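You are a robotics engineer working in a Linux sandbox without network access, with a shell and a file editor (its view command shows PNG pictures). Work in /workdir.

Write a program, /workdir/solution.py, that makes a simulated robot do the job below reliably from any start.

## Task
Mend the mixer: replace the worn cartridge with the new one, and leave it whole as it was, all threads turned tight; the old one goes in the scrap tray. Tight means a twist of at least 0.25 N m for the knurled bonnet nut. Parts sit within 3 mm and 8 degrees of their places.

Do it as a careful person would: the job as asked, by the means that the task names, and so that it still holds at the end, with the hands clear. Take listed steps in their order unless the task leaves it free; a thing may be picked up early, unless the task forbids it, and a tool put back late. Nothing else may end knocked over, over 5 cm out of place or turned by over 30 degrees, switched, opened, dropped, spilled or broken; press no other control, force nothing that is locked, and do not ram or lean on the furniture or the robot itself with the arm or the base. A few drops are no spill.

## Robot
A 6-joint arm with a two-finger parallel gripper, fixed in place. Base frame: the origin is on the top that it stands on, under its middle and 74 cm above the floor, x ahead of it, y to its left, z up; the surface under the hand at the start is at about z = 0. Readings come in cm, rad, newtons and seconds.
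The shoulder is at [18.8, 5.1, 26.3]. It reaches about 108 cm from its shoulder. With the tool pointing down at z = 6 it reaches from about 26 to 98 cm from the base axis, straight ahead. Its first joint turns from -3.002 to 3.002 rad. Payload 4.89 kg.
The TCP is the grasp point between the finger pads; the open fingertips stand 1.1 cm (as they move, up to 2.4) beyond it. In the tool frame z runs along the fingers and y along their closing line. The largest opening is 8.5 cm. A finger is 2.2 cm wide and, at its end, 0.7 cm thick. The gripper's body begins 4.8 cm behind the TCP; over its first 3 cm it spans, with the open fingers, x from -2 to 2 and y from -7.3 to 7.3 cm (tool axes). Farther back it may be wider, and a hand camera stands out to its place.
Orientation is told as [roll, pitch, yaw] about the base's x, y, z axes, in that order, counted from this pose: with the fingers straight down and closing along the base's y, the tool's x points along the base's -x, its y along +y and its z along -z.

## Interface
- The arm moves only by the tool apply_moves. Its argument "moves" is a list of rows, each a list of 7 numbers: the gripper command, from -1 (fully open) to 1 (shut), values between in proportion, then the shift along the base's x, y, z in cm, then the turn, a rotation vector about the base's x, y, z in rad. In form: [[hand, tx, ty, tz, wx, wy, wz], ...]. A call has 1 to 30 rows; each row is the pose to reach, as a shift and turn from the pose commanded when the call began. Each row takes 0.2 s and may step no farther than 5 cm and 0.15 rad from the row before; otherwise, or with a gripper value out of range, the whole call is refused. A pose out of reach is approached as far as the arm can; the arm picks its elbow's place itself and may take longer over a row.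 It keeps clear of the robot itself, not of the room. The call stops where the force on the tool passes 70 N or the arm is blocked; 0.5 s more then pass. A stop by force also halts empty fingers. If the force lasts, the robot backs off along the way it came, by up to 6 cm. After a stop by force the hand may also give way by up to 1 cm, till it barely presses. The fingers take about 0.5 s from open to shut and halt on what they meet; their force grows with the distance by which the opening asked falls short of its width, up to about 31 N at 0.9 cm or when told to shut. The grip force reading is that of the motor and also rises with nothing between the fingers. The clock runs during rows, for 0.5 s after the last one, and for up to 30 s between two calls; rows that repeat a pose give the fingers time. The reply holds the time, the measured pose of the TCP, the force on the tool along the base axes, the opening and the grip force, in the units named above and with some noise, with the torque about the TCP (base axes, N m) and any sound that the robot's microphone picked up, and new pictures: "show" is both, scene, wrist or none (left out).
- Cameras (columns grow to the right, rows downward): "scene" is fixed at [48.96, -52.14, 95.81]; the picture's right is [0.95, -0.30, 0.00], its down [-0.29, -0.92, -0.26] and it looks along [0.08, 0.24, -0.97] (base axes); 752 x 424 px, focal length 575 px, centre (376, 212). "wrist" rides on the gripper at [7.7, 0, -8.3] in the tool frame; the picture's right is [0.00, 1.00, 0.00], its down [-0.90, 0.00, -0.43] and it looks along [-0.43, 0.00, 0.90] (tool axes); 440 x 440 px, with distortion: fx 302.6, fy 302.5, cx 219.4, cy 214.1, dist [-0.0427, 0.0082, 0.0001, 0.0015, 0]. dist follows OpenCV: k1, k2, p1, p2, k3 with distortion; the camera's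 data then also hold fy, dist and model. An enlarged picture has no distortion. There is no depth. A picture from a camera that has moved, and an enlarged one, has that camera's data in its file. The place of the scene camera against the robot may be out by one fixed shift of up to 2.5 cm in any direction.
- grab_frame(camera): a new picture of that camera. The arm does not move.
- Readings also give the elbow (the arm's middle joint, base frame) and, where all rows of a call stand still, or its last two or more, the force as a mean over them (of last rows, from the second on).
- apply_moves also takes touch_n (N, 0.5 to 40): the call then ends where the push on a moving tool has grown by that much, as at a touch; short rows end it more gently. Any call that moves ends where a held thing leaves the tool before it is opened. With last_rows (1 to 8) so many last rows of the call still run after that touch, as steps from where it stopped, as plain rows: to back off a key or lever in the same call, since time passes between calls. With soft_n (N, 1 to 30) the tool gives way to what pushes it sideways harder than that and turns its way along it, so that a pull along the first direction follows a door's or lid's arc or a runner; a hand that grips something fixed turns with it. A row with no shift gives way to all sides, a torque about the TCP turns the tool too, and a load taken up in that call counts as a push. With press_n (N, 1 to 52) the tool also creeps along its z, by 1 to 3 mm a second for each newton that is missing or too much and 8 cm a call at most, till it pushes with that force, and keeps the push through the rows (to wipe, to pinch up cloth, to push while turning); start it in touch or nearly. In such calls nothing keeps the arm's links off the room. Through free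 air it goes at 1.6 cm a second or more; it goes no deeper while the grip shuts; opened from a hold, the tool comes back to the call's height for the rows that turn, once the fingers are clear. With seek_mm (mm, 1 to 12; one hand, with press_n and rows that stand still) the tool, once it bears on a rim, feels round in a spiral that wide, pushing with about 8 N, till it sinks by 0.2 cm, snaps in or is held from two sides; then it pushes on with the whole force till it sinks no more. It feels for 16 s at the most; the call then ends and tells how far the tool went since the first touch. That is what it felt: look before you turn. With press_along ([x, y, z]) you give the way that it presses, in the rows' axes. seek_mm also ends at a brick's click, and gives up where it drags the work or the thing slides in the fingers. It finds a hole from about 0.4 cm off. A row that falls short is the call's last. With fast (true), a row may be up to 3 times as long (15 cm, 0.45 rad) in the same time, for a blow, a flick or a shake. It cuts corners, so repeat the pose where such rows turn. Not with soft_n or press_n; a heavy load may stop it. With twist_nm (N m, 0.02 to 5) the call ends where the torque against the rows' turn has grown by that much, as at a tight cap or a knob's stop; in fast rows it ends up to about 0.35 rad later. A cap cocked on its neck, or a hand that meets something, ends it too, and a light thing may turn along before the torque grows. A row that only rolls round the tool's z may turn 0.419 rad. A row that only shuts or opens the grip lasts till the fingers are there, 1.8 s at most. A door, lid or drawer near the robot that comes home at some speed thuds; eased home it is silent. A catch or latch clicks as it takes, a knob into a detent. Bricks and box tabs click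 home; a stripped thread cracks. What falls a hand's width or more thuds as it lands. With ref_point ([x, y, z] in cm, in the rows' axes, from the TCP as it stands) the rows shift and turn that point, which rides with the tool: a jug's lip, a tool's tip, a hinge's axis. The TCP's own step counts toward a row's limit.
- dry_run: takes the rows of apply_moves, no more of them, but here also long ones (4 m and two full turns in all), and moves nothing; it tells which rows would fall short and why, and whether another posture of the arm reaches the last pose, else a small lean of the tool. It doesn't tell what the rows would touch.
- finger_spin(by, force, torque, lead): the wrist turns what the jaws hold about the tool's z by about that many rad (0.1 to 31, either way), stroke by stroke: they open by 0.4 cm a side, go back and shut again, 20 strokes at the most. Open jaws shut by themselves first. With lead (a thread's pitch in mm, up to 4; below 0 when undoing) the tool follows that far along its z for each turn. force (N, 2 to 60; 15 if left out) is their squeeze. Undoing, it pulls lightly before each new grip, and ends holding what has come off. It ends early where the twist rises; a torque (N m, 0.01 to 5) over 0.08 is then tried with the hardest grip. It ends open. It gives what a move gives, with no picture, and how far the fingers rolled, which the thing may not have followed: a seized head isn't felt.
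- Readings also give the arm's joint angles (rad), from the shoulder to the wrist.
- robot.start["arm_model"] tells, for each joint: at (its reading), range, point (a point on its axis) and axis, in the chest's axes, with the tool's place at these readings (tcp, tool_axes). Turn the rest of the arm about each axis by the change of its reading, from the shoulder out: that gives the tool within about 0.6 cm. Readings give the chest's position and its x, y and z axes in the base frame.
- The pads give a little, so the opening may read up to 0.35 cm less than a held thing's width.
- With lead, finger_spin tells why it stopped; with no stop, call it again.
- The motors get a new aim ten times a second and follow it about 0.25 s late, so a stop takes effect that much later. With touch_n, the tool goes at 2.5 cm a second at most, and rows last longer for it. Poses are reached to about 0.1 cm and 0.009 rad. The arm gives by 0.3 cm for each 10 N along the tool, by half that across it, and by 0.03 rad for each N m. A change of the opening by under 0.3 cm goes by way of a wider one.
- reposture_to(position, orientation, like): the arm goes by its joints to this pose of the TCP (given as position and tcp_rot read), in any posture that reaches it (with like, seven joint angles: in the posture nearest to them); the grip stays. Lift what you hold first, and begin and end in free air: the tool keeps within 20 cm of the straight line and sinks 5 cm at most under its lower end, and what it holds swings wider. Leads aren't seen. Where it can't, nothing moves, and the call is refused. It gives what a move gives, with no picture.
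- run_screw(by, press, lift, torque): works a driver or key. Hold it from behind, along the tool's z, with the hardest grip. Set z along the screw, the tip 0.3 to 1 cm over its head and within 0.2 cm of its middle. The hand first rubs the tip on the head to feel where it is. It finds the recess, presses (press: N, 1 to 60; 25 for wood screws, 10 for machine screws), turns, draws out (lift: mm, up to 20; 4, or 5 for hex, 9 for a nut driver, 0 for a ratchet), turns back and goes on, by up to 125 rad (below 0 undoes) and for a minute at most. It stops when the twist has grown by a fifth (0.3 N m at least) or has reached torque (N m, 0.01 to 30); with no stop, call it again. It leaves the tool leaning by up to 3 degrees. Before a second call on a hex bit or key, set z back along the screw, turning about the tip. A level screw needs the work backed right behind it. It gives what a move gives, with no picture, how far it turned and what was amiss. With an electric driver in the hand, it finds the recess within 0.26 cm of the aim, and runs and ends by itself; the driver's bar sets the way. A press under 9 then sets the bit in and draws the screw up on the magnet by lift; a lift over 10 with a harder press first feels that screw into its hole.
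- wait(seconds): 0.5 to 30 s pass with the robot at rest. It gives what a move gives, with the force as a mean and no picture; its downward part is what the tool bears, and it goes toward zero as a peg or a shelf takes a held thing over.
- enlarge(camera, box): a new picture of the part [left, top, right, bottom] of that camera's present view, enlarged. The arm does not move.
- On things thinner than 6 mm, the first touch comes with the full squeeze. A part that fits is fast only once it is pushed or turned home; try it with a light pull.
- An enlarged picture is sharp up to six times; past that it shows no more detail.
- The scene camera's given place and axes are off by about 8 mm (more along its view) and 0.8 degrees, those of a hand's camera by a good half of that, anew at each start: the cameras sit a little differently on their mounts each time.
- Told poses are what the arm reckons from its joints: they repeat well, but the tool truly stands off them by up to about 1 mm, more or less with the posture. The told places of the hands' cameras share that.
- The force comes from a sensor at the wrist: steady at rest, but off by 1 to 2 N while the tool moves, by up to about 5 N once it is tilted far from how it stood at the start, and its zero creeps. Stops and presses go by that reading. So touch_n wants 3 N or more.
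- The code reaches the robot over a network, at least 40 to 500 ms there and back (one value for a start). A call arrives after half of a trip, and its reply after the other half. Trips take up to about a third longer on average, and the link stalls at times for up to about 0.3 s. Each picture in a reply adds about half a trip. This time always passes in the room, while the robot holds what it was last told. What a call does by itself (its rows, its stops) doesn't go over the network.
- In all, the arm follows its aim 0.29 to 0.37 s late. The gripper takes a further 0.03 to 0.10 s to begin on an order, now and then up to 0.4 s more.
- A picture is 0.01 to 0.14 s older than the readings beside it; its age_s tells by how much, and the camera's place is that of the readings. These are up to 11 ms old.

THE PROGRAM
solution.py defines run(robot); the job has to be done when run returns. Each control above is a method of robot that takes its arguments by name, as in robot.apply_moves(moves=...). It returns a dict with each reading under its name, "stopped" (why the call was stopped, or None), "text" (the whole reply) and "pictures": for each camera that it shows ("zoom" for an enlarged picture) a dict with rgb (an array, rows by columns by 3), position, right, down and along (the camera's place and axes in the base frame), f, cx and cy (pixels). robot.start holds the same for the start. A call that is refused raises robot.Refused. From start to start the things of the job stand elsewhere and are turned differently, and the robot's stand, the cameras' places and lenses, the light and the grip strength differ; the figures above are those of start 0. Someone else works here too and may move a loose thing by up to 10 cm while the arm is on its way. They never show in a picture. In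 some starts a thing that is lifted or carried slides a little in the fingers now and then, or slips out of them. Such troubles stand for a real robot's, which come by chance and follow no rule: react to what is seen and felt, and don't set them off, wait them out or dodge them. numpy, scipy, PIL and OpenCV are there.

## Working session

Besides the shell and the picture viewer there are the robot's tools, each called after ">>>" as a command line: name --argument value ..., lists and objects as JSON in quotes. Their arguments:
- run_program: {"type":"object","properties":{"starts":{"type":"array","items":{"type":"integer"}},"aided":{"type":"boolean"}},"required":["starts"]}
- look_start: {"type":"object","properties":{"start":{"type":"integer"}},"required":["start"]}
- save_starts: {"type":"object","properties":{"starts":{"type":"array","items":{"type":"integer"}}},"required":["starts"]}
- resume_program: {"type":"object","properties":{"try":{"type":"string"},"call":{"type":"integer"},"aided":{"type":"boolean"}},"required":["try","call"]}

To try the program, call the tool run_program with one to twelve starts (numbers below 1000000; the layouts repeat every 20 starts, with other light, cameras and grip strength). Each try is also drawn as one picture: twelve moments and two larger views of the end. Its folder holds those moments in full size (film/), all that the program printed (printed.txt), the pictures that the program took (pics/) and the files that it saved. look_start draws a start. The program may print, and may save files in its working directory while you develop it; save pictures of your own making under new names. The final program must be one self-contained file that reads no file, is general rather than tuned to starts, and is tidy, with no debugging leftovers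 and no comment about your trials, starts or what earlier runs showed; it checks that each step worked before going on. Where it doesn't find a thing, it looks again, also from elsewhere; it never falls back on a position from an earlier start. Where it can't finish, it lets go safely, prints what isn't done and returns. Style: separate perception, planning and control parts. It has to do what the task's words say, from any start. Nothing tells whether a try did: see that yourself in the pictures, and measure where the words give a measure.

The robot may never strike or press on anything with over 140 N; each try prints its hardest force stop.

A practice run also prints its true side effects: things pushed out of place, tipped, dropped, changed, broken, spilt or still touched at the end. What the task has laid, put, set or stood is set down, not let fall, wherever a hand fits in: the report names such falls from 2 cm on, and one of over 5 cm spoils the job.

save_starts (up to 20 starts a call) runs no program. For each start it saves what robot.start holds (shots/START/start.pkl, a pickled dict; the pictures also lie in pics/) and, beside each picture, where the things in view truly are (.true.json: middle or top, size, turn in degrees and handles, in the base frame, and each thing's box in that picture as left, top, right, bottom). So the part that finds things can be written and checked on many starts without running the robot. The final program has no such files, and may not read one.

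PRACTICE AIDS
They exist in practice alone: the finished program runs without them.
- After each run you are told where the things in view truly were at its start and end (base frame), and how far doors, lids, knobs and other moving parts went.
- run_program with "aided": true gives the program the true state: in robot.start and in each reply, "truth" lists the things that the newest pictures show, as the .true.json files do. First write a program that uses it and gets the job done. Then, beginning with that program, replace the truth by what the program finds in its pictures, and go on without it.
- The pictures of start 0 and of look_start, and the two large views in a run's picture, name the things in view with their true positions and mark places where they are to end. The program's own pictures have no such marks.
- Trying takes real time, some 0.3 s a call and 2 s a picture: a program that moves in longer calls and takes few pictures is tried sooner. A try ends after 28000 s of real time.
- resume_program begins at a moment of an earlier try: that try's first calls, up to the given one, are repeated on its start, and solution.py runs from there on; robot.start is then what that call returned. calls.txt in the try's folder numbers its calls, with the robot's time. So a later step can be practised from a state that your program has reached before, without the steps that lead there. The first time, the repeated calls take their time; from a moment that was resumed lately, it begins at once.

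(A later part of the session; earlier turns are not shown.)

View /workdir/v/sc0.png

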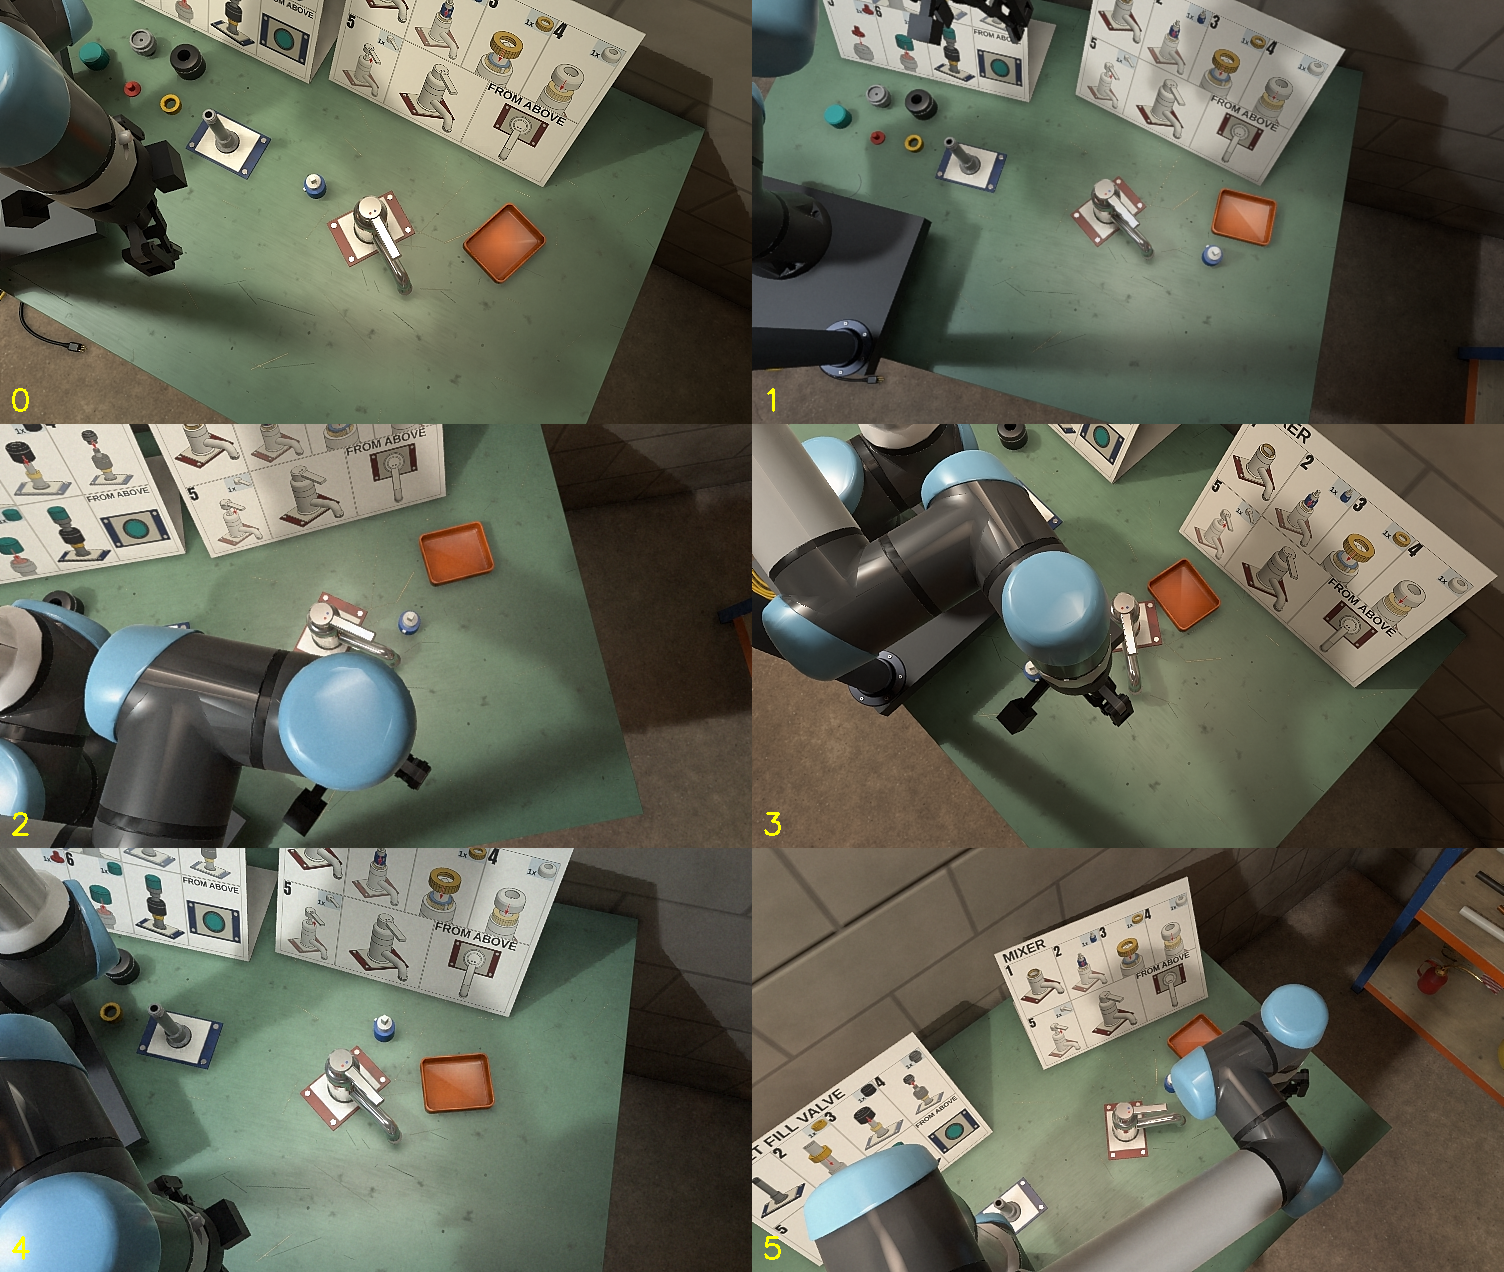

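View /workdir/v/sc1.png

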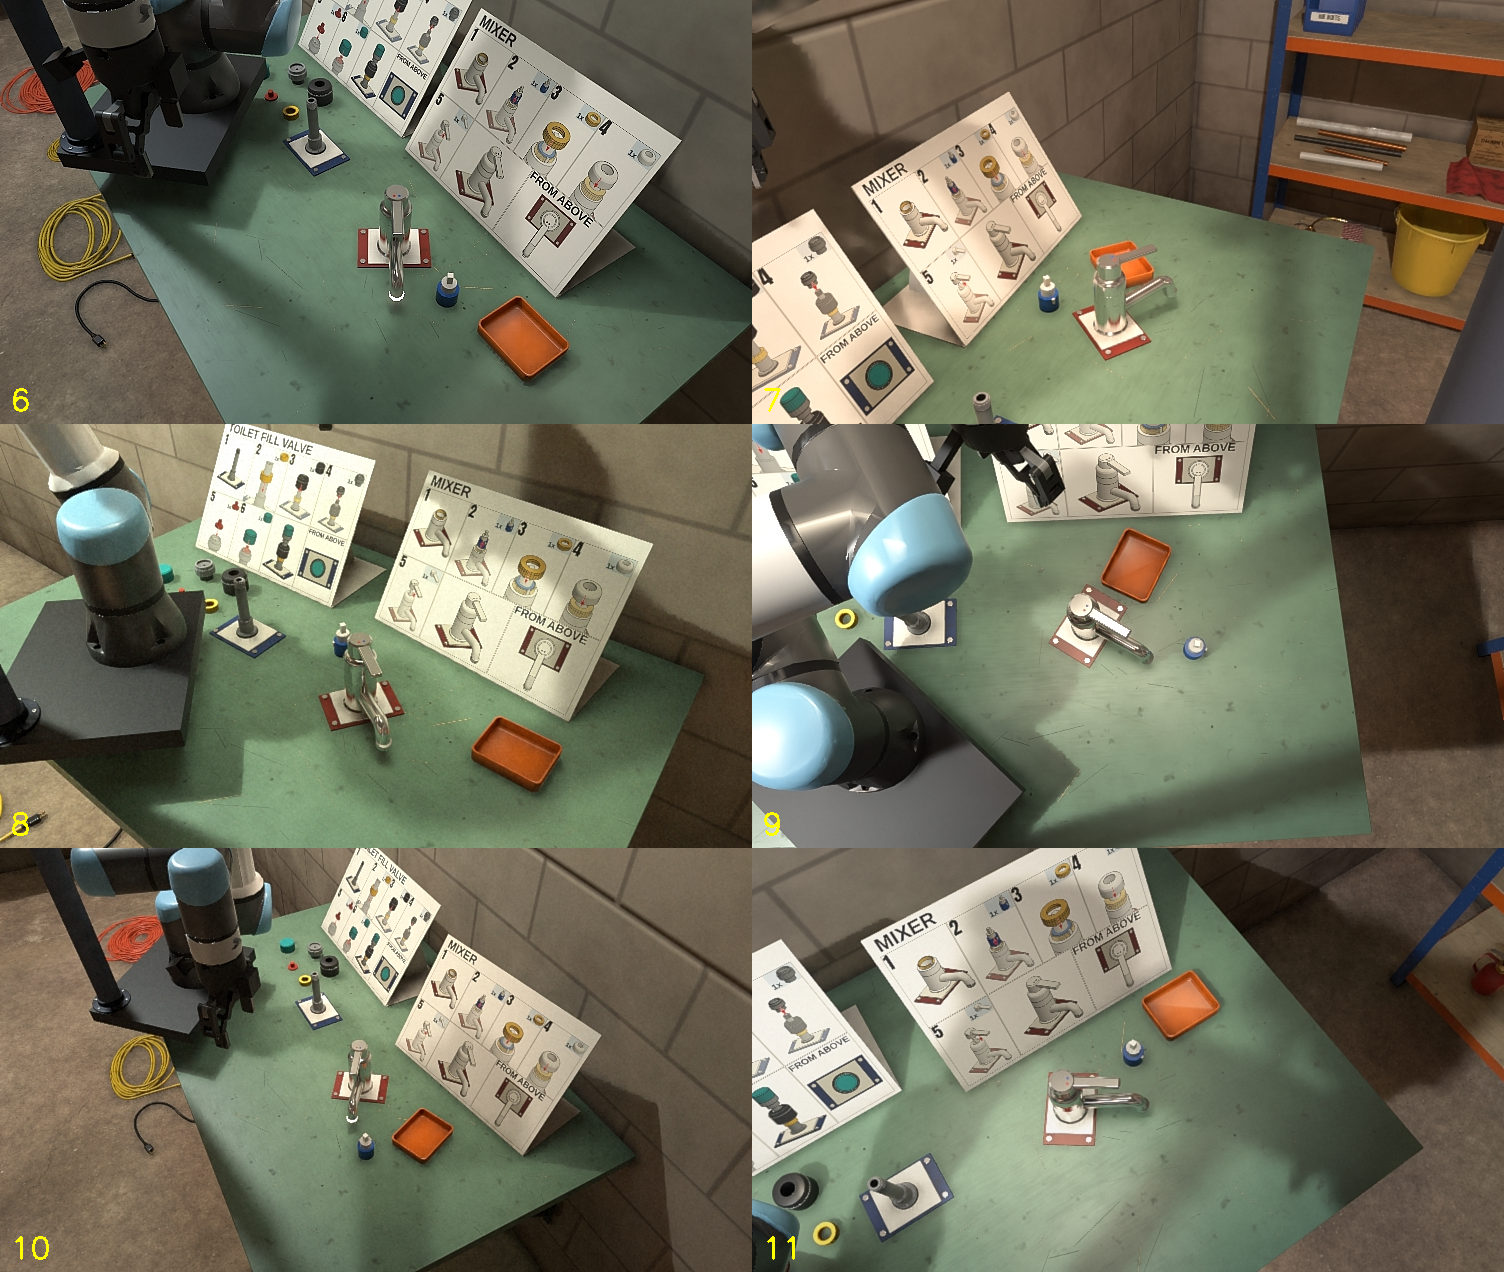

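View /workdir/v/sc2.png

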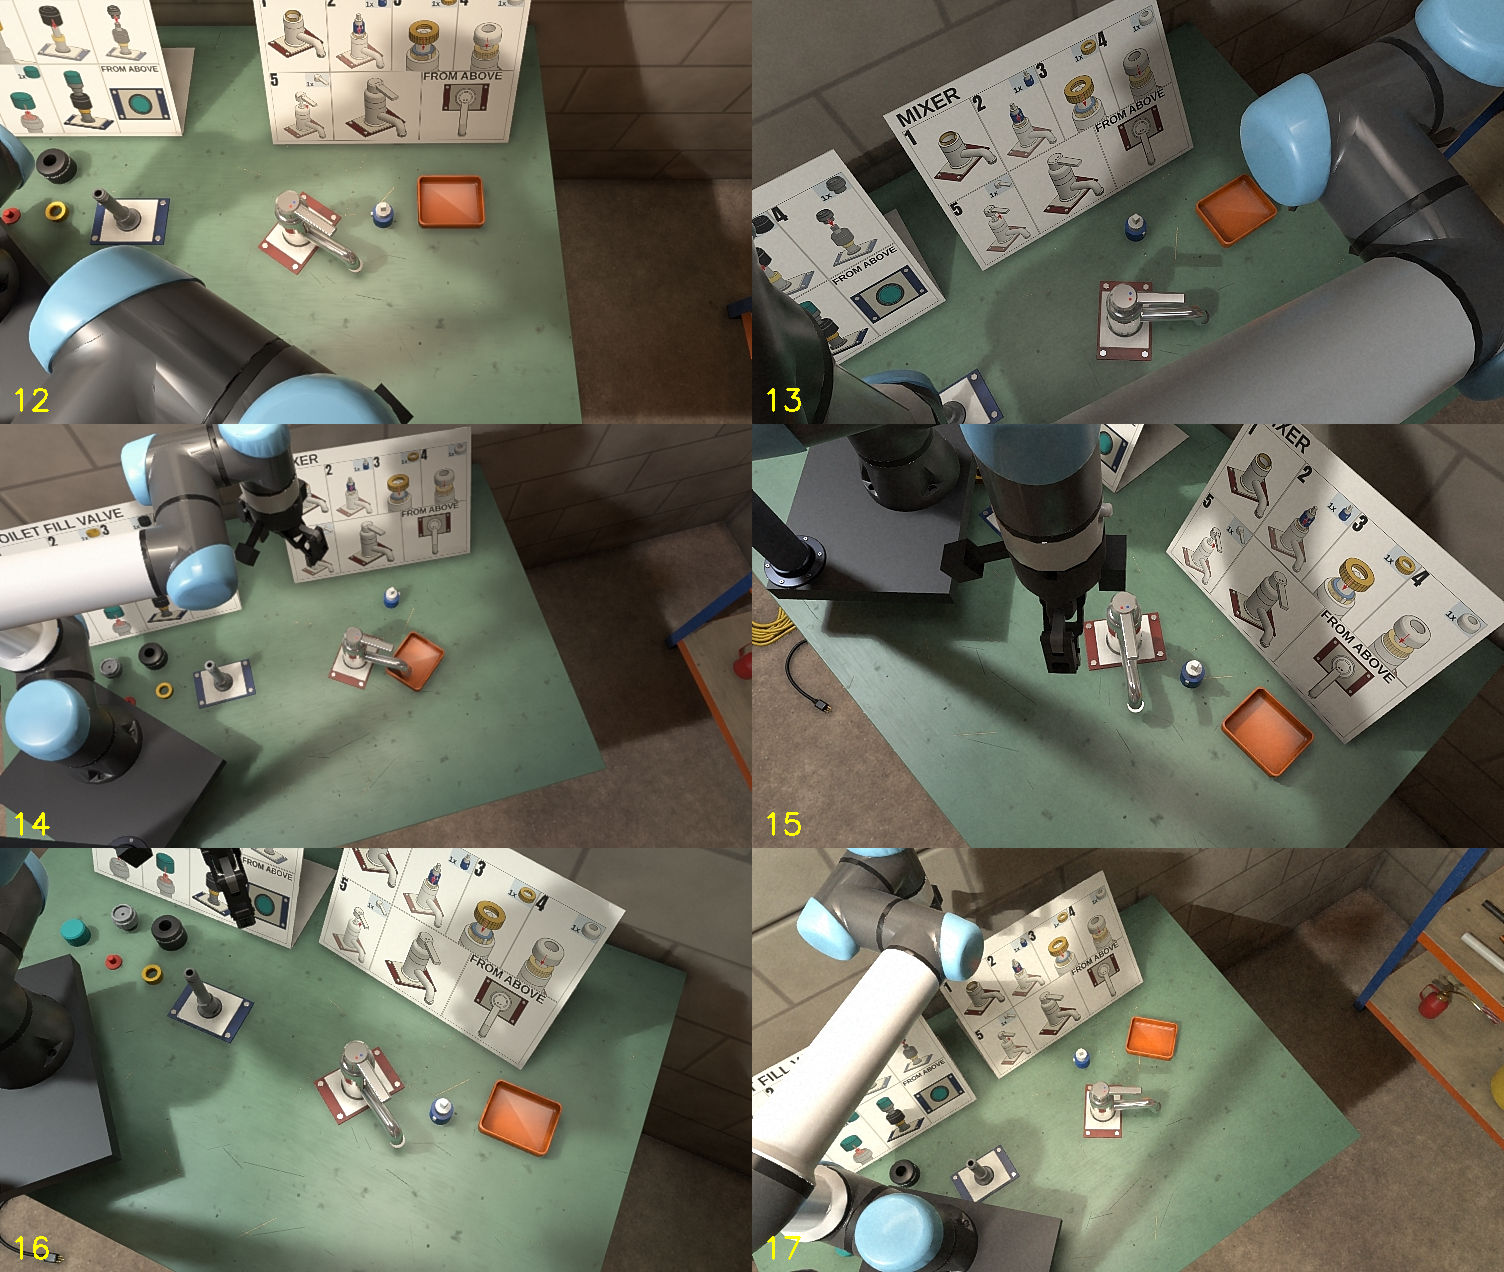

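```bash
cd /workdir; cat > solution.py <<'EOF'
import numpy as np
def run(robot):
    print(robot.start.get('truth'))
    for box in ([415,65,475,135],[455,85,525,160],[505,105,580,180],[555,125,645,200],[380,130,445,210],[430,155,510,245],[500,185,590,280],[310,190,420,340]):
        r=robot.enlarge(camera='scene',box=box)
        p=r['pictures']['zoom']
        print({k:(v if k!='rgb' else v.shape) for k,v in p.items()})
    print(r['text'])
    print(r.keys())
    r=robot.enlarge(camera='wrist',box=[0,0,440,440])
    p=r['pictures']['zoom']
    print({k:(v if k!='rgb' else v.shape) for k,v in p.items()})
    r=robot.enlarge(camera='wrist',box=[100,200,200,300])
    p=r['pictures']['zoom']
    print({k:(v if k!='rgb' else v.shape) for k,v in p.items()})
    p=robot.start['pictures']['wrist']
    print({k:(v if k!='rgb' else v.shape) for k,v in p.items()})
EOF
```

```text
(no output)
```

>>> run_program --starts '[8]' --aided true

```text
start 8: the program ran to its end; ended at 2 s after 10 calls; force stops 0; side effects: none; picture: runs/002_start8/film.png
truly, at the start (base frame, cm): new cartridge middle [39.3, 4.2, 3.3], turned -74.0 degrees; chrome dome middle [40.9, -10.0, 10.0], turned 10.0 degrees; mixer lever middle [41.4, -13.2, 12.8], turned 10.0 degrees; scrap tray top [62.4, -24.5, 0.4], turned -45.0 degrees; fill valve leaflet middle [30.2, 40.1, 13.3], turned -45.0 degrees; black float middle [19.0, 28.1, 2.2], turned -45.0 degrees; mixer leaflet middle [67.3, 3.5, 13.3], turned -50.0 degrees; yellow lock ring middle [14.0, 21.8, 0.7], turned -45.0 degrees
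truly, at the end (base frame, cm): new cartridge middle [39.3, 4.2, 3.3], turned -74.0 degrees; chrome dome middle [40.9, -10.0, 10.0], turned 10.0 degrees; mixer lever middle [41.4, -13.2, 12.8], turned 10.0 degrees; scrap tray top [62.4, -24.5, 0.4], turned -45.0 degrees; fill valve leaflet middle [30.2, 40.1, 13.3], turned -45.0 degrees; black float middle [19.0, 28.1, 2.2], turned -45.0 degrees; mixer leaflet middle [67.3, 3.5, 13.3], turned -50.0 degrees; yellow lock ring middle [14.0, 21.8, 0.7], turned -45.0 degrees
[ 0.9908, -0.1354,  0.    ]), 'down': array([-0.0822, -0.6012, -0.7949]), 'along': array([ 0.1076,  0.7875, -0.6068]), 'f': 3292.9, 'cx': -565.3, 'cy': 604.9, 'age_s': 0.032, 'rgb': (424, 752, 3)}
{'position': array([ 33.58, -78.68,  69.89]), 'right': array([ 0.9908, -0.1354,  0.    ]), 'down': array([-0.0822, -0.6012, -0.7949]), 'along': array([ 0.1076,  0.7875, -0.6068]), 'f': 3292.9, 'cx': -890.3, 'cy': 491.8, 'age_s': 0.026, 'rgb': (424, 752, 3)}
{'position': array([ 33.58, -78.68,  69.89]), 'right': array([ 0.9908, -0.1354,  0.    ]), 'down': array([-0.0822, -0.6012, -0.7949]), 'along': array([ 0.1076,  0.7875, -0.6068]), 'f': 3087.1, 'cx': 182.5, 'cy': 434.6, 'age_s': 0.049, 'rgb': (424, 752, 3)}
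{'position': array([ 33.58, -78.68,  69.89]), 'right': array([ 0.9908, -0.1354,  0.    ]), 'down': array([-0.0822, -0.6012, -0.7949]), 'along': array([ 0.1076,  0.7875, -0.6068]), 'f': 2744.1, 'cx': -66.8, 'cy': 268.5, 'age_s': 0.03, 'rgb': (424, 752, 3)}
{'position': array([ 33.58, -78.68,  69.89]), 'right': array([ 0.9908, -0.1354,  0.    ]), 'down': array([-0.0822, -0.6012, -0.7949]), 'along': array([ 0.1076,  0.7875, -0.6068]), 'f': 2599.6, 'cx': -378.3, 'cy': 120.5, 'age_s': 0.033, 'rgb': (424, 752, 3)}
{'position': array([ 33.58, -78.68,  69.89]), 'right': array([ 0.9908, -0.1354,  0.    ]), 'down': array([-0.0822, -0.6012, -0.7949]), 'along': array([ 0.1076,  0.7875, -0.6068]), 'f': 1646.4, 'cx': 407.1, 'cy': 62.2, 'age_s': 0.023, 'rgb': (424, 752, 3)}
2.83 times; it has an f, cx and cy of its own
dict_keys(['stopped', 'text', '2.83 times; it has an f, cx and cy of its own', 'truth', 'pictures'])
{'position': array([31.01, 20.15, 46.54]), 'right': array([-1.6e-03,  1.0e+00, -9.0e-04]), 'down': array([0.9022, 0.0018, 0.4314]), 'along': array([ 4.314e-01, -1.000e-04, -9.022e-01]), 'f': 290.3, 'cx': 220.4, 'cy': 213.8, 'age_s': 0.036, 'rgb': (440, 440, 3)}
{'position': array([31.01, 20.15, 46.54]), 'right': array([-1.6e-03,  1.0e+00, -9.0e-04]), 'down': array([0.9022, 0.0018, 0.4314]), 'along': array([ 0.4314, -0.    , -0.9022]), 'f': 1312.7, 'cx': 524.2, 'cy': 62.3, 'age_s': 0.049, 'rgb': (440, 440, 3)}
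{'position': array([31.01, 20.15, 46.54]), 'right': array([-1.6e-03,  1.0e+00, -9.0e-04]), 'down': array([0.9022, 0.0018, 0.4314]), 'along': array([ 4.314e-01, -1.000e-04, -9.022e-01]), 'f': 302.6, 'cx': 219.4, 'cy': 214.1, 'fy': 302.5, 'dist': array([-0.0427,  0.0082,  0.0001,  0.0015,  0.    ]), 'model': 'radial', 'age_s': 0.036, 'rgb': (440, 440, 3)}
```

```bash
cd /workdir; ls runs/002_start8 runs/002_start8/pics; cat runs/002_start8/calls.txt; cat > mont.py <<'EOF'
import sys,cv2,numpy as np
def mont(ims,out,cols=2,scale=1.0):
    h=max(i.shape[0] for i in ims);w=max(i.shape[1] for i in ims)
    ims=[np.pad(i,((0,h-i.shape[0]),(0,w-i.shape[1]),(0,0))) for i in ims]
    while len(ims)%cols: ims.append(ims[0]*0)
    m=np.vstack([np.hstack(ims[i:i+cols]) for i in range(0,len(ims),cols)])
    if scale!=1: m=cv2.resize(m,None,fx=scale,fy=scale,interpolation=cv2.INTER_AREA if scale<1 else cv2.INTER_CUBIC)
    cv2.imwrite(out,m)
if __name__=='__main__':
    out,cols,scale=sys.argv[1],int(sys.argv[2]),float(sys.argv[3])
    ims=[]
    for f in sys.argv[4:]:
        i=cv2.imread(f); cv2.putText(i,f.split('/')[-1][:-4],(4,14),0,0.5,(0,255,255),1); ims.append(i)
    mont(ims,out,cols,scale)
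EOF
python3 mont.py v/a.png 2 1 $(ls runs/002_start8/pics/*zoom*.png | head -8)
```

```text
runs/002_start8:
calls.txt
film
film.png
pics
printed.txt
solution.py

runs/002_start8/pics:
000_scene.json
000_scene.png
000_wrist.json
000_wrist.png
001_zoom.json
001_zoom.png
002_zoom.json
002_zoom.png
003_zoom.json
003_zoom.png
004_zoom.json
004_zoom.png
005_zoom.json
005_zoom.png
006_zoom.json
006_zoom.png
007_zoom.json
007_zoom.png
008_zoom.json
008_zoom.png
009_zoom.json
009_zoom.png
010_zoom.json
010_zoom.png
1 0.1 s enlarge
2 0.3 s enlarge
3 0.5 s enlarge
4 0.6 s enlarge
5 0.8 s enlarge
6 1.0 s enlarge
7 1.2 s enlarge
8 1.4 s enlarge
9 1.5 s enlarge
10 1.7 s enlarge
```

View /workdir/v/a.png

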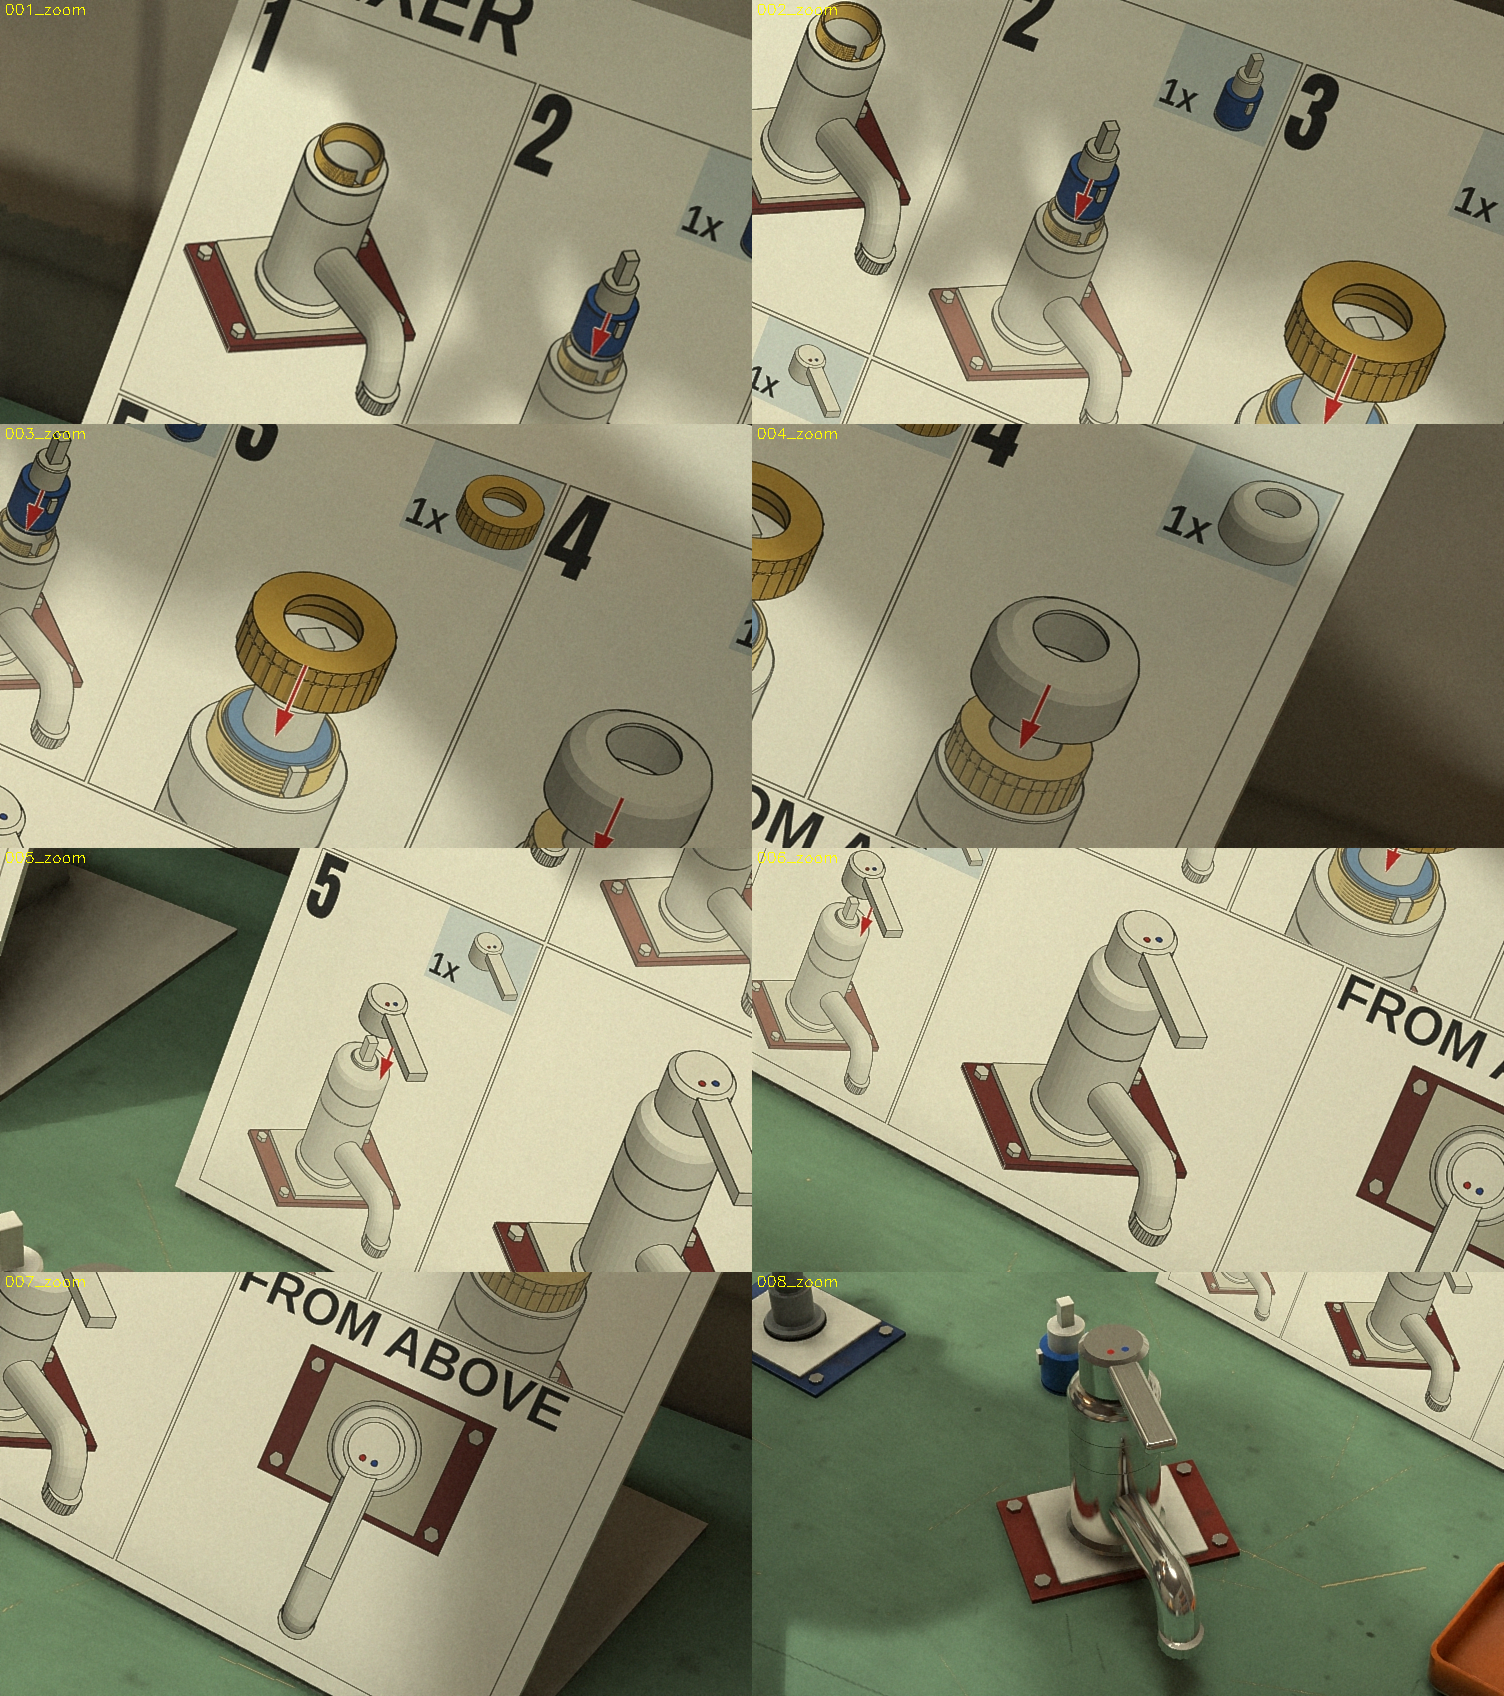

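```bash
cd /workdir; mkdir -p dev; cat > dev/xlib.py <<'EOF'
import numpy as np, math, pickle
from scipy.spatial.transform import Rotation as Rot
R0=np.diag([-1.,1.,-1.])
def down(yaw): return Rot.from_euler('z',yaw).as_matrix()@R0
def gw(w): return float(np.clip(1-2*w/8.5,-1,1))
class Arm:
    def __init__(s,robot):
        s.r=robot; s.grip=-1; s.n=0; s.take(robot.start,'start')
    def take(s,r,tag=''):
        s.last=r; s.n+=1
        s.p=np.array(r['position']); s.R=Rot.from_euler('xyz',r['tcp_rot']).as_matrix()@R0
        known={'time','position','tcp_rot','force','moment','width','finger_force','joint angles','elbow','chest position','chest axes','text','pictures','truth','stopped','arm_model'}
        print(s.n-1,tag,'t',r['time'],'p',r['position'],'rot',r['tcp_rot'],'F',r['force'],'M',r['moment'],'w',r['width'],r['finger_force'],'j6',r['joint angles'][-1],r['stopped'] or '',{k:v for k,v in r.items() if k not in known} or '')
        return r
    def go(s,p=None,R=None,grip=None,step=4.0,turn=0.14,hold=0,tag='',**kw):
        if grip is not None: s.grip=grip
        p=s.p.copy() if p is None else np.array(p,float); R=s.R.copy() if R is None else R
        while True:
            d=p-s.p; w=Rot.from_matrix(R@s.R.T).as_rotvec()
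            n=max(1,math.ceil(np.linalg.norm(d)/step),math.ceil(np.linalg.norm(w)/turn))
            rows=[[s.grip,*(d*(i+1)/n),*(w*(i+1)/n)] for i in range(n)]
            rows+= [rows[-1]]*hold
            r=s.take(s.r.apply_moves(moves=[[float(x) for x in q] for q in rows[:30]],**kw),tag+' ->'+str(np.round(p,2)))
            if n<=30 or r['stopped']: return r
    def hand(s,g,**kw):
        s.grip=g
        return s.take(s.r.apply_moves(moves=[[g,0,0,0,0,0,0]],**kw),'hand')
    def zoom(s,P,half,cam='wrist'):
        if cam=='wrist':
            C=s.p+s.R@np.array([7.7,0,-8.3]); A=s.R@np.array([[0,1,0],[-.903,0,-.43],[-.43,0,.903]]).T; f,cx,cy=302.6,219.4,214.1
        else:
            c=s.scene; C=c['position']; A=np.array([c['right'],c['down'],c['along']]).T; f,cx,cy=c['f'],c['cx'],c['cy']
        q=A.T@(np.array(P)-C); u=cx+f*q[0]/q[2]; v=cy+f*q[1]/q[2]; h=f*half/q[2]
        W,H=(440,440) if cam=='wrist' else (752,424)
        r=s.r.enlarge(camera=cam,box=[int(max(0,u-h)),int(max(0,v-h)),int(min(W,u+h)),int(min(H,v+h))]); s.n+=1
        return r
def tr(r,names=None):
    t=r.get('truth') or []
    if isinstance(t,dict): t=t.get('things',t)
    out={}
    for x in t:
        if 'leaflet' in x['name'] or 'float' in x['name']: continue
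        out[x['name']]=x
        print('      T',{k:v for k,v in x.items() if k not in('box','boxes')})
    return out
EOF
cat > dev/e1.py <<'EOF'
def run(robot):
    a=Arm(robot); a.scene=robot.start['pictures']['scene']
    T=tr(robot.start)
    M=np.array(T['chrome dome']['centre'][:2]); psi=math.radians(T['chrome dome']['yaw']-90)
    at=lambda z,P=M: [P[0],P[1],z]
    C=np.array(T['new cartridge']['centre'][:2])
    a.go(at(24),down(psi))
    robot.grab_frame(camera='wrist')
    a.zoom(at(7),8)
    a.go(at(17),down(psi))
    a.zoom(at(14),3)
    a.go(at(13.6),down(psi),grip=gw(5.5),step=1.5)
    a.hand(1)
    a.zoom(at(11),7,'scene')
    robot.grab_frame(camera='wrist')
    for z in (13.8,14.0,14.3,14.6,15.0,15.5,17.5):
        a.go(at(z),down(psi),step=.3,hold=2)
    tr(a.zoom(at(11),7,'scene'))
    P1=M+np.array([-16,-8]);P2=M+np.array([-8,-17]);P3=M+np.array([-14,2])
    a.go(at(17.5,P1),down(psi))
    a.go(at(4,P1),down(psi))
    a.go(at(1,P1),down(psi),step=.3,touch_n=4)
    a.hand(gw(6))
    a.go(at(9,P1),down(psi))
    tr(a.zoom(at(1,P1),7))
    tr(a.zoom(at(1,P1),7,'scene'))
    a.go(at(18,P1),down(psi),grip=-1)
    a.go(at(18),down(psi))
    tr(a.zoom(at(11),4))
    a.go(at(10.9),down(psi),grip=gw(7),step=1.5)
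    a.hand(1)
    a.zoom(at(11),7,'scene')
    for z in (11.1,11.4,11.8,12.5,16.5):
        a.go(at(z),down(psi),step=.3,hold=2)
    tr(a.zoom(at(11),7,'scene'))
    robot.grab_frame(camera='wrist')
EOF
cat dev/xlib.py dev/e1.py > solution.py; head -c 1500 runs/002_start8/printed.txt
```

```text
[{'name': 'new cartridge', 'centre': [39.3, 4.2, 3.3], 'size': [3.5, 3.8, 6.5], 'yaw': -74.0, 'tilt': 0, 'foot_top_z': [0.0, 6.5]}, {'name': 'chrome dome', 'centre': [40.9, -10.0, 10.0], 'size': [5.1, 5.1, 2.4], 'yaw': 10.0, 'tilt': 0, 'foot_top_z': [8.8, 11.3]}, {'name': 'mixer lever', 'centre': [41.4, -13.2, 12.8], 'size': [3.8, 10.3, 2.5], 'yaw': 10.0, 'tilt': 0, 'foot_top_z': [11.5, 14.0]}, {'name': 'scrap tray', 'top': [62.4, -24.5, 0.4], 'size': [10.4, 8.4], 'yaw': -45.0}, {'name': 'fill valve leaflet', 'centre': [30.2, 40.1, 13.3], 'size': [42.0, 19.3, 26.5], 'yaw': -45.0, 'tilt': 0, 'foot_top_z': [0.0, 26.5]}, {'name': 'black float', 'centre': [19.0, 28.1, 2.2], 'size': [5.3, 5.3, 4.4], 'yaw': -45.0, 'tilt': 0, 'foot_top_z': [0.0, 4.4]}, {'name': 'mixer leaflet', 'centre': [67.3, 3.5, 13.3], 'size': [42.0, 19.3, 26.5], 'yaw': -50.0, 'tilt': 0, 'foot_top_z': [0.0, 26.5]}, {'name': 'yellow lock ring', 'centre': [14.0, 21.8, 0.7], 'size': [3.3, 3.3, 1.4], 'yaw': -45.0, 'tilt': 0, 'foot_top_z': [0.0, 1.4]}]
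{'position': array([ 33.58, -78.68,  69.89]), 'right': array([ 0.9908, -0.1354,  0.    ]), 'down': array([-0.0822, -0.6012, -0.7949]), 'along': array([ 0.1076,  0.7875, -0.6068]), 'f': 3528.1, 'cx': -41.9, 'cy': 890.4, 'age_s': 0.018, 'rgb': (424, 752, 3)}
{'position': array([ 33.58, -78.68,  69.89]), 'right': array([ 0.9908, -0.1354,  0.    ]), 'down': array([-0.0822, -0.6012, -0.7949]), 'along': array([ 0.1076,  0.7875, -0.6068]), 'f': 3292.9, 'cx': -268.5, 'cy': 718
```

>>> run_program --starts '[6]' --aided true

```text
start 6: the program ran to its end; ended at 48 s after 37 calls; force stops 0; side effects: mx dome is still touched; picture: runs/003_start6/film.png
truly, at the start (base frame, cm): new cartridge middle [57.8, -32.7, 3.3], turned -174.0 degrees; chrome dome middle [47.9, -24.2, 10.0], turned 10.0 degrees; mixer lever middle [48.5, -27.4, 12.8], turned 10.0 degrees; scrap tray top [69.5, -38.7, 0.4], turned -45.0 degrees
truly, at the end (base frame, cm): new cartridge middle [57.8, -32.7, 3.3], turned -174.0 degrees; knurled bonnet nut middle [47.9, -24.2, 9.6], turned 10.0 degrees; chrome dome middle [47.9, -24.1, 15.6], turned 10.0 degrees; mixer lever middle [32.4, -35.4, 1.3], turned 10.0 degrees; worn cartridge middle [48.0, -24.3, 10.1], turned 10.0 degrees; scrap tray top [69.5, -38.7, 0.4], turned -45.0 degrees; mixer leaflet middle [67.8, -8.0, 13.3], turned -47.0 degrees; scrap tray middle [69.5, -38.7, 1.3], turned -45.0 degrees; yellow lock ring middle [21.1, 7.6, 0.7], turned -45.0 degrees
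-1.394] F [3.4, 0.7, 3.0] M [0.07, 0.0, -0.02] w 5.12 40.6 j6 0.588  {'mean force': [2.32, 0.24, 2.18], "joints allow a turn about the tool's z of": [2.443, -3.491]}
29  ->[ 47.9 -24.2  11.1] t 38.1 p [47.96, -24.26, 11.0] rot [0.005, 0.0, -1.394] F [3.9, 0.1, 0.6] M [0.06, -0.01, -0.02] w 5.12 40.3 j6 0.588  {'mean force': [3.88, -0.02, 0.54], "joints allow a turn about the tool's z of": [2.443, -3.665]}
30  ->[ 47.9 -24.2  11.4] t 39.7 p [47.89, -24.19, 11.39] rot [-0.002, -0.001, -1.403] F [5.0, -2.9, -2.5] M [0.03, -0.09, -0.01] w 5.12 40.3 j6 0.599  {'mean force': [4.84, -2.64, -2.75], "joints allow a turn about the tool's z of": [2.443, -3.665], 'heard': 'pop'}
31  ->[ 47.9 -24.2  11.8] t 41.3 p [47.89, -24.21, 11.73] rot [0.0, -0.003, -1.395] F [5.5, -3.1, -3.6] M [0.04, -0.04, -0.04] w 5.12 40.2 j6 0.59  {'mean force': [5.26, -3.0, -3.51], "joints allow a turn about the tool's z of": [2.443, -3.491]}
32  ->[ 47.9 -24.2  12.5] t 43.2 p [47.75, -24.14, 12.56] rot [0.0, 0.006, -1.394] F [-0.5, -0.3, -0.1] M [0.05, -0.04, -0.01] w 5.12 40.4 j6 0.588  {'mean force': [0.65, -0.94, -0.73], "joints allow a turn about the tool's z of": [2.443, -3.491]}
33  ->[ 47.9 -24.2  16.5] t 47.3 p [47.91, -24.18, 16.54] rot [0.002, -0.003, -1.395] F [-0.3, -0.5, -1.0] M [0.04, -0.05, -0.01] w 5.12 40.5 j6 0.592  {'mean force': [-0.14, -0.37, -0.77], "joints allow a turn about the tool's z of": [2.443, -3.665]}
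      T {'name': 'new cartridge', 'centre': [57.8, -32.7, 3.3], 'size': [3.5, 3.8, 6.5], 'yaw': -174.0, 'tilt': 0, 'foot_top_z': [0.0, 6.5]}
      T {'name': 'knurled bonnet nut', 'centre': [47.9, -24.2, 9.6], 'size': [4.6, 4.6, 1.5], 'yaw': 10.0, 'tilt': 0, 'foot_top_z': [8.9, 10.4]}
      T {'name': 'chrome dome', 'centre': [47.9, -24.1, 15.6], 'size': [5.1, 5.1, 2.4], 'yaw': 10.0, 'tilt': 0, 'foot_top_z': [14.3, 16.8]}
      T {'name': 'mixer lever', 'centre': [32.4, -35.4, 1.3], 'size': [3.8, 10.3, 2.5], 'yaw': 10.0, 'tilt': 0, 'foot_top_z': [0.0, 2.5]}
      T {'name': 'worn cartridge', 'centre': [48.0, -24.3, 10.1], 'size': [3.5, 3.8, 6.5], 'yaw': 10.0, 'tilt': 0, 'foot_top_z': [6.8, 13.3]}
      T {'name': 'scrap tray', 'top': [69.5, -38.7, 0.4], 'size': [10.4, 8.4], 'yaw': -45.0}
      T {'name': 'scrap tray', 'centre': [69.5, -38.7, 1.3], 'size': [11.0, 9.0, 2.5], 'yaw': -45.0, 'tilt': 0, 'foot_top_z': [0.0, 2.5]}
      T {'name': 'yellow lock ring', 'centre': [21.1, 7.6, 0.7], 'size': [3.3, 3.3, 1.4], 'yaw': -45.0, 'tilt': 0, 'foot_top_z': [0.0, 1.4]}
```

```bash
cd /workdir; grep -v "  T " runs/003_start6/printed.txt | sed 's/"joints allow[^]]*]//' | head -28; python3 mont.py v/a.png 3 0.7 $(ls runs/003_start6/pics/*.png | tail -n +3)
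```

```text
0 start t 0.0 p [20.5, -38.22, 31.93] rot [0.0, 0.0, 0.0] F [0.0, 0.0, 0.0] M [0.0, 0.0, 0.0] w 8.51 0.0 j6 -1.543  
1  ->[ 47.9 -24.2  24. ] t 2.8 p [47.92, -24.21, 24.0] rot [-0.004, 0.002, -1.396] F [-0.1, -0.6, 0.2] M [0.06, -0.04, -0.01] w 8.51 0.0 j6 0.593  {}
3  ->[ 47.9 -24.2  17. ] t 4.4 p [47.91, -24.18, 17.01] rot [0.005, -0.004, -1.394] F [0.2, -0.2, 0.5] M [0.02, 0.0, 0.0] w 8.51 0.0 j6 0.588  {}
5  ->[ 47.9 -24.2  13.6] t 6.0 p [47.89, -24.19, 13.59] rot [-0.003, 0.007, -1.394] F [0.0, -0.5, 1.1] M [0.06, 0.01, -0.01] w 5.5 0.0 j6 0.59  {}
6 hand t 7.9 p [47.92, -24.18, 13.61] rot [0.0, 0.007, -1.395] F [2.7, 0.4, 0.6] M [0.02, 0.0, -0.02] w 3.81 40.6 j6 0.588  {'mean force': [2.32, -0.03, 0.77], , 'heard': 'pop'}
8  ->[ 47.9 -24.2  13.8] t 9.8 p [47.96, -24.18, 13.64] rot [0.002, 0.002, -1.401] F [6.4, 0.7, -3.2] M [0.11, 0.09, 0.0] w 3.81 41.2 j6 0.599  {'mean force': [5.37, 1.08, -2.5], , 'heard': 'snap'}
9  ->[ 47.9 -24.2  14. ] t 11.4 p [47.92, -24.22, 13.97] rot [0.005, -0.005, -1.393] F [6.2, 2.6, -3.8] M [0.07, -0.01, -0.04] w 3.81 40.4 j6 0.588  {'mean force': [6.11, 2.68, -4.03], , 'heard': 'pop'}
10  ->[ 47.9 -24.2  14.3] t 13.0 p [47.93, -24.19, 14.34] rot [-0.001, -0.003, -1.402] F [8.6, 1.0, -4.2] M [0.1, -0.01, 0.0] w 3.81 40.7 j6 0.599  {'mean force': [8.2, 0.87, -4.29], }
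11  ->[ 47.9 -24.2  14.6] t 14.4 p [47.92, -24.18, 14.56] rot [-0.005, 0.005, -1.393] F [8.6, 0.2, -5.0] M [0.1, -0.1, -0.03] w 3.81 40.7 j6 0.588  {'mean force': [8.75, 0.49, -5.16], }
12  ->[ 47.9 -24.2  15. ] t 16.1 p [47.91, -24.21, 14.98] rot [0.002, -0.002, -1.391] F [7.7, 1.2, -4.0] M [0.09, -0.14, -0.04] w 3.81 40.9 j6 0.586  {'mean force': [7.91, 1.27, -4.18], }
13  ->[ 47.9 -24.2  15.5] t 17.7 p [47.68, -24.25, 15.68] rot [-0.007, -0.002, -1.4] F [0.0, -0.3, -1.1] M [0.05, 0.02, -0.03] w 3.81 40.6 j6 0.595  {'mean force': [0.0, -0.25, -0.87], }
14  ->[ 47.9 -24.2  17.5] t 20.3 p [47.9, -24.21, 17.51] rot [0.001, -0.002, -1.402] F [0.1, 0.0, -0.9] M [0.01, 0.01, -0.05] w 3.81 40.3 j6 0.595  {'mean force': [0.08, 0.06, -1.02], }
16  ->[ 31.9 -32.2  17.5] t 22.3 p [31.92, -32.15, 17.45] rot [0.002, 0.0, -1.391] F [0.3, -0.5, -0.9] M [0.1, 0.05, -0.03] w 3.81 40.2 j6 0.168  {}
17  ->[ 31.9 -32.2   4. ] t 24.0 p [31.89, -32.22, 4.02] rot [0.0, 0.002, -1.396] F [0.1, 0.2, -0.9] M [-0.01, 0.0, -0.01] w 3.81 40.3 j6 0.173  {}
18  ->[ 31.9 -32.2   1. ] t 26.4 p [31.89, -32.23, 2.29] rot [0.0, 0.002, -1.4] F [0.5, 0.0, 0.8] M [0.03, 0.09, 0.01] w 3.81 40.4 j6 0.175 stopped in row 9: the force on the tool changed by as much as was asked; the commanded pose now lies on the row's line, as far along as the tool got {, 'stopped in row 9': "the force on the tool changed by as much as was asked; the commanded pose now lies on the row's line, as far along as the tool got"}
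19 hand t 27.6 p [31.89, -32.23, 2.28] rot [0.0, 0.002, -1.4] F [0.4, -0.2, 0.0] M [0.02, 0.06, -0.01] w 6.02 0.0 j6 0.175  {'mean force': [0.44, -0.26, 0.27], }
20  ->[ 31.9 -32.2   9. ] t 28.9 p [31.89, -32.2, 8.95] rot [0.002, 0.0, -1.391] F [0.2, -0.6, -0.2] M [0.07, 0.01, -0.02] w 6.02 0.1 j6 0.166  {}
23  ->[ 31.9 -32.2  18. ] t 30.8 p [31.88, -32.21, 18.07] rot [0.002, -0.003, -1.4] F [0.2, -0.4, 0.2] M [0.04, 0.02, -0.03] w 8.48 0.1 j6 0.175  {}
24  ->[ 47.9 -24.2  18. ] t 32.6 p [47.95, -24.15, 17.94] rot [-0.011, 0.002, -1.394] F [-0.1, -0.5, 0.6] M [0.06, -0.03, -0.02] w 8.48 0.0 j6 0.595  {}
26  ->[ 47.9 -24.2  10.9] t 34.6 p [47.88, -24.26, 10.96] rot [0.003, 0.002, -1.394] F [0.0, 0.1, 0.3] M [-0.03, -0.01, 0.0] w 7.01 0.0 j6 0.586  {}
27 hand t 36.5 p [47.96, -24.26, 11.0] rot [0.005, 0.0, -1.394] F [3.4, 0.7, 3.0] M [0.07, 0.0, -0.02] w 5.12 40.6 j6 0.588  {'mean force': [2.32, 0.24, 2.18], }
29  ->[ 47.9 -24.2  11.1] t 38.1 p [47.96, -24.26, 11.0] rot [0.005, 0.0, -1.394] F [3.9, 0.1, 0.6] M [0.06, -0.01, -0.02] w 5.12 40.3 j6 0.588  {'mean force': [3.88, -0.02, 0.54], }
30  ->[ 47.9 -24.2  11.4] t 39.7 p [47.89, -24.19, 11.39] rot [-0.002, -0.001, -1.403] F [5.0, -2.9, -2.5] M [0.03, -0.09, -0.01] w 5.12 40.3 j6 0.599  {'mean force': [4.84, -2.64, -2.75], , 'heard': 'pop'}
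31  ->[ 47.9 -24.2  11.8] t 41.3 p [47.89, -24.21, 11.73] rot [0.0, -0.003, -1.395] F [5.5, -3.1, -3.6] M [0.04, -0.04, -0.04] w 5.12 40.2 j6 0.59  {'mean force': [5.26, -3.0, -3.51], }
32  ->[ 47.9 -24.2  12.5] t 43.2 p [47.75, -24.14, 12.56] rot [0.0, 0.006, -1.394] F [-0.5, -0.3, -0.1] M [0.05, -0.04, -0.01] w 5.12 40.4 j6 0.588  {'mean force': [0.65, -0.94, -0.73], }
33  ->[ 47.9 -24.2  16.5] t 47.3 p [47.91, -24.18, 16.54] rot [0.002, -0.003, -1.395] F [-0.3, -0.5, -1.0] M [0.04, -0.05, -0.01] w 5.12 40.5 j6 0.592  {'mean force': [-0.14, -0.37, -0.77], }
```

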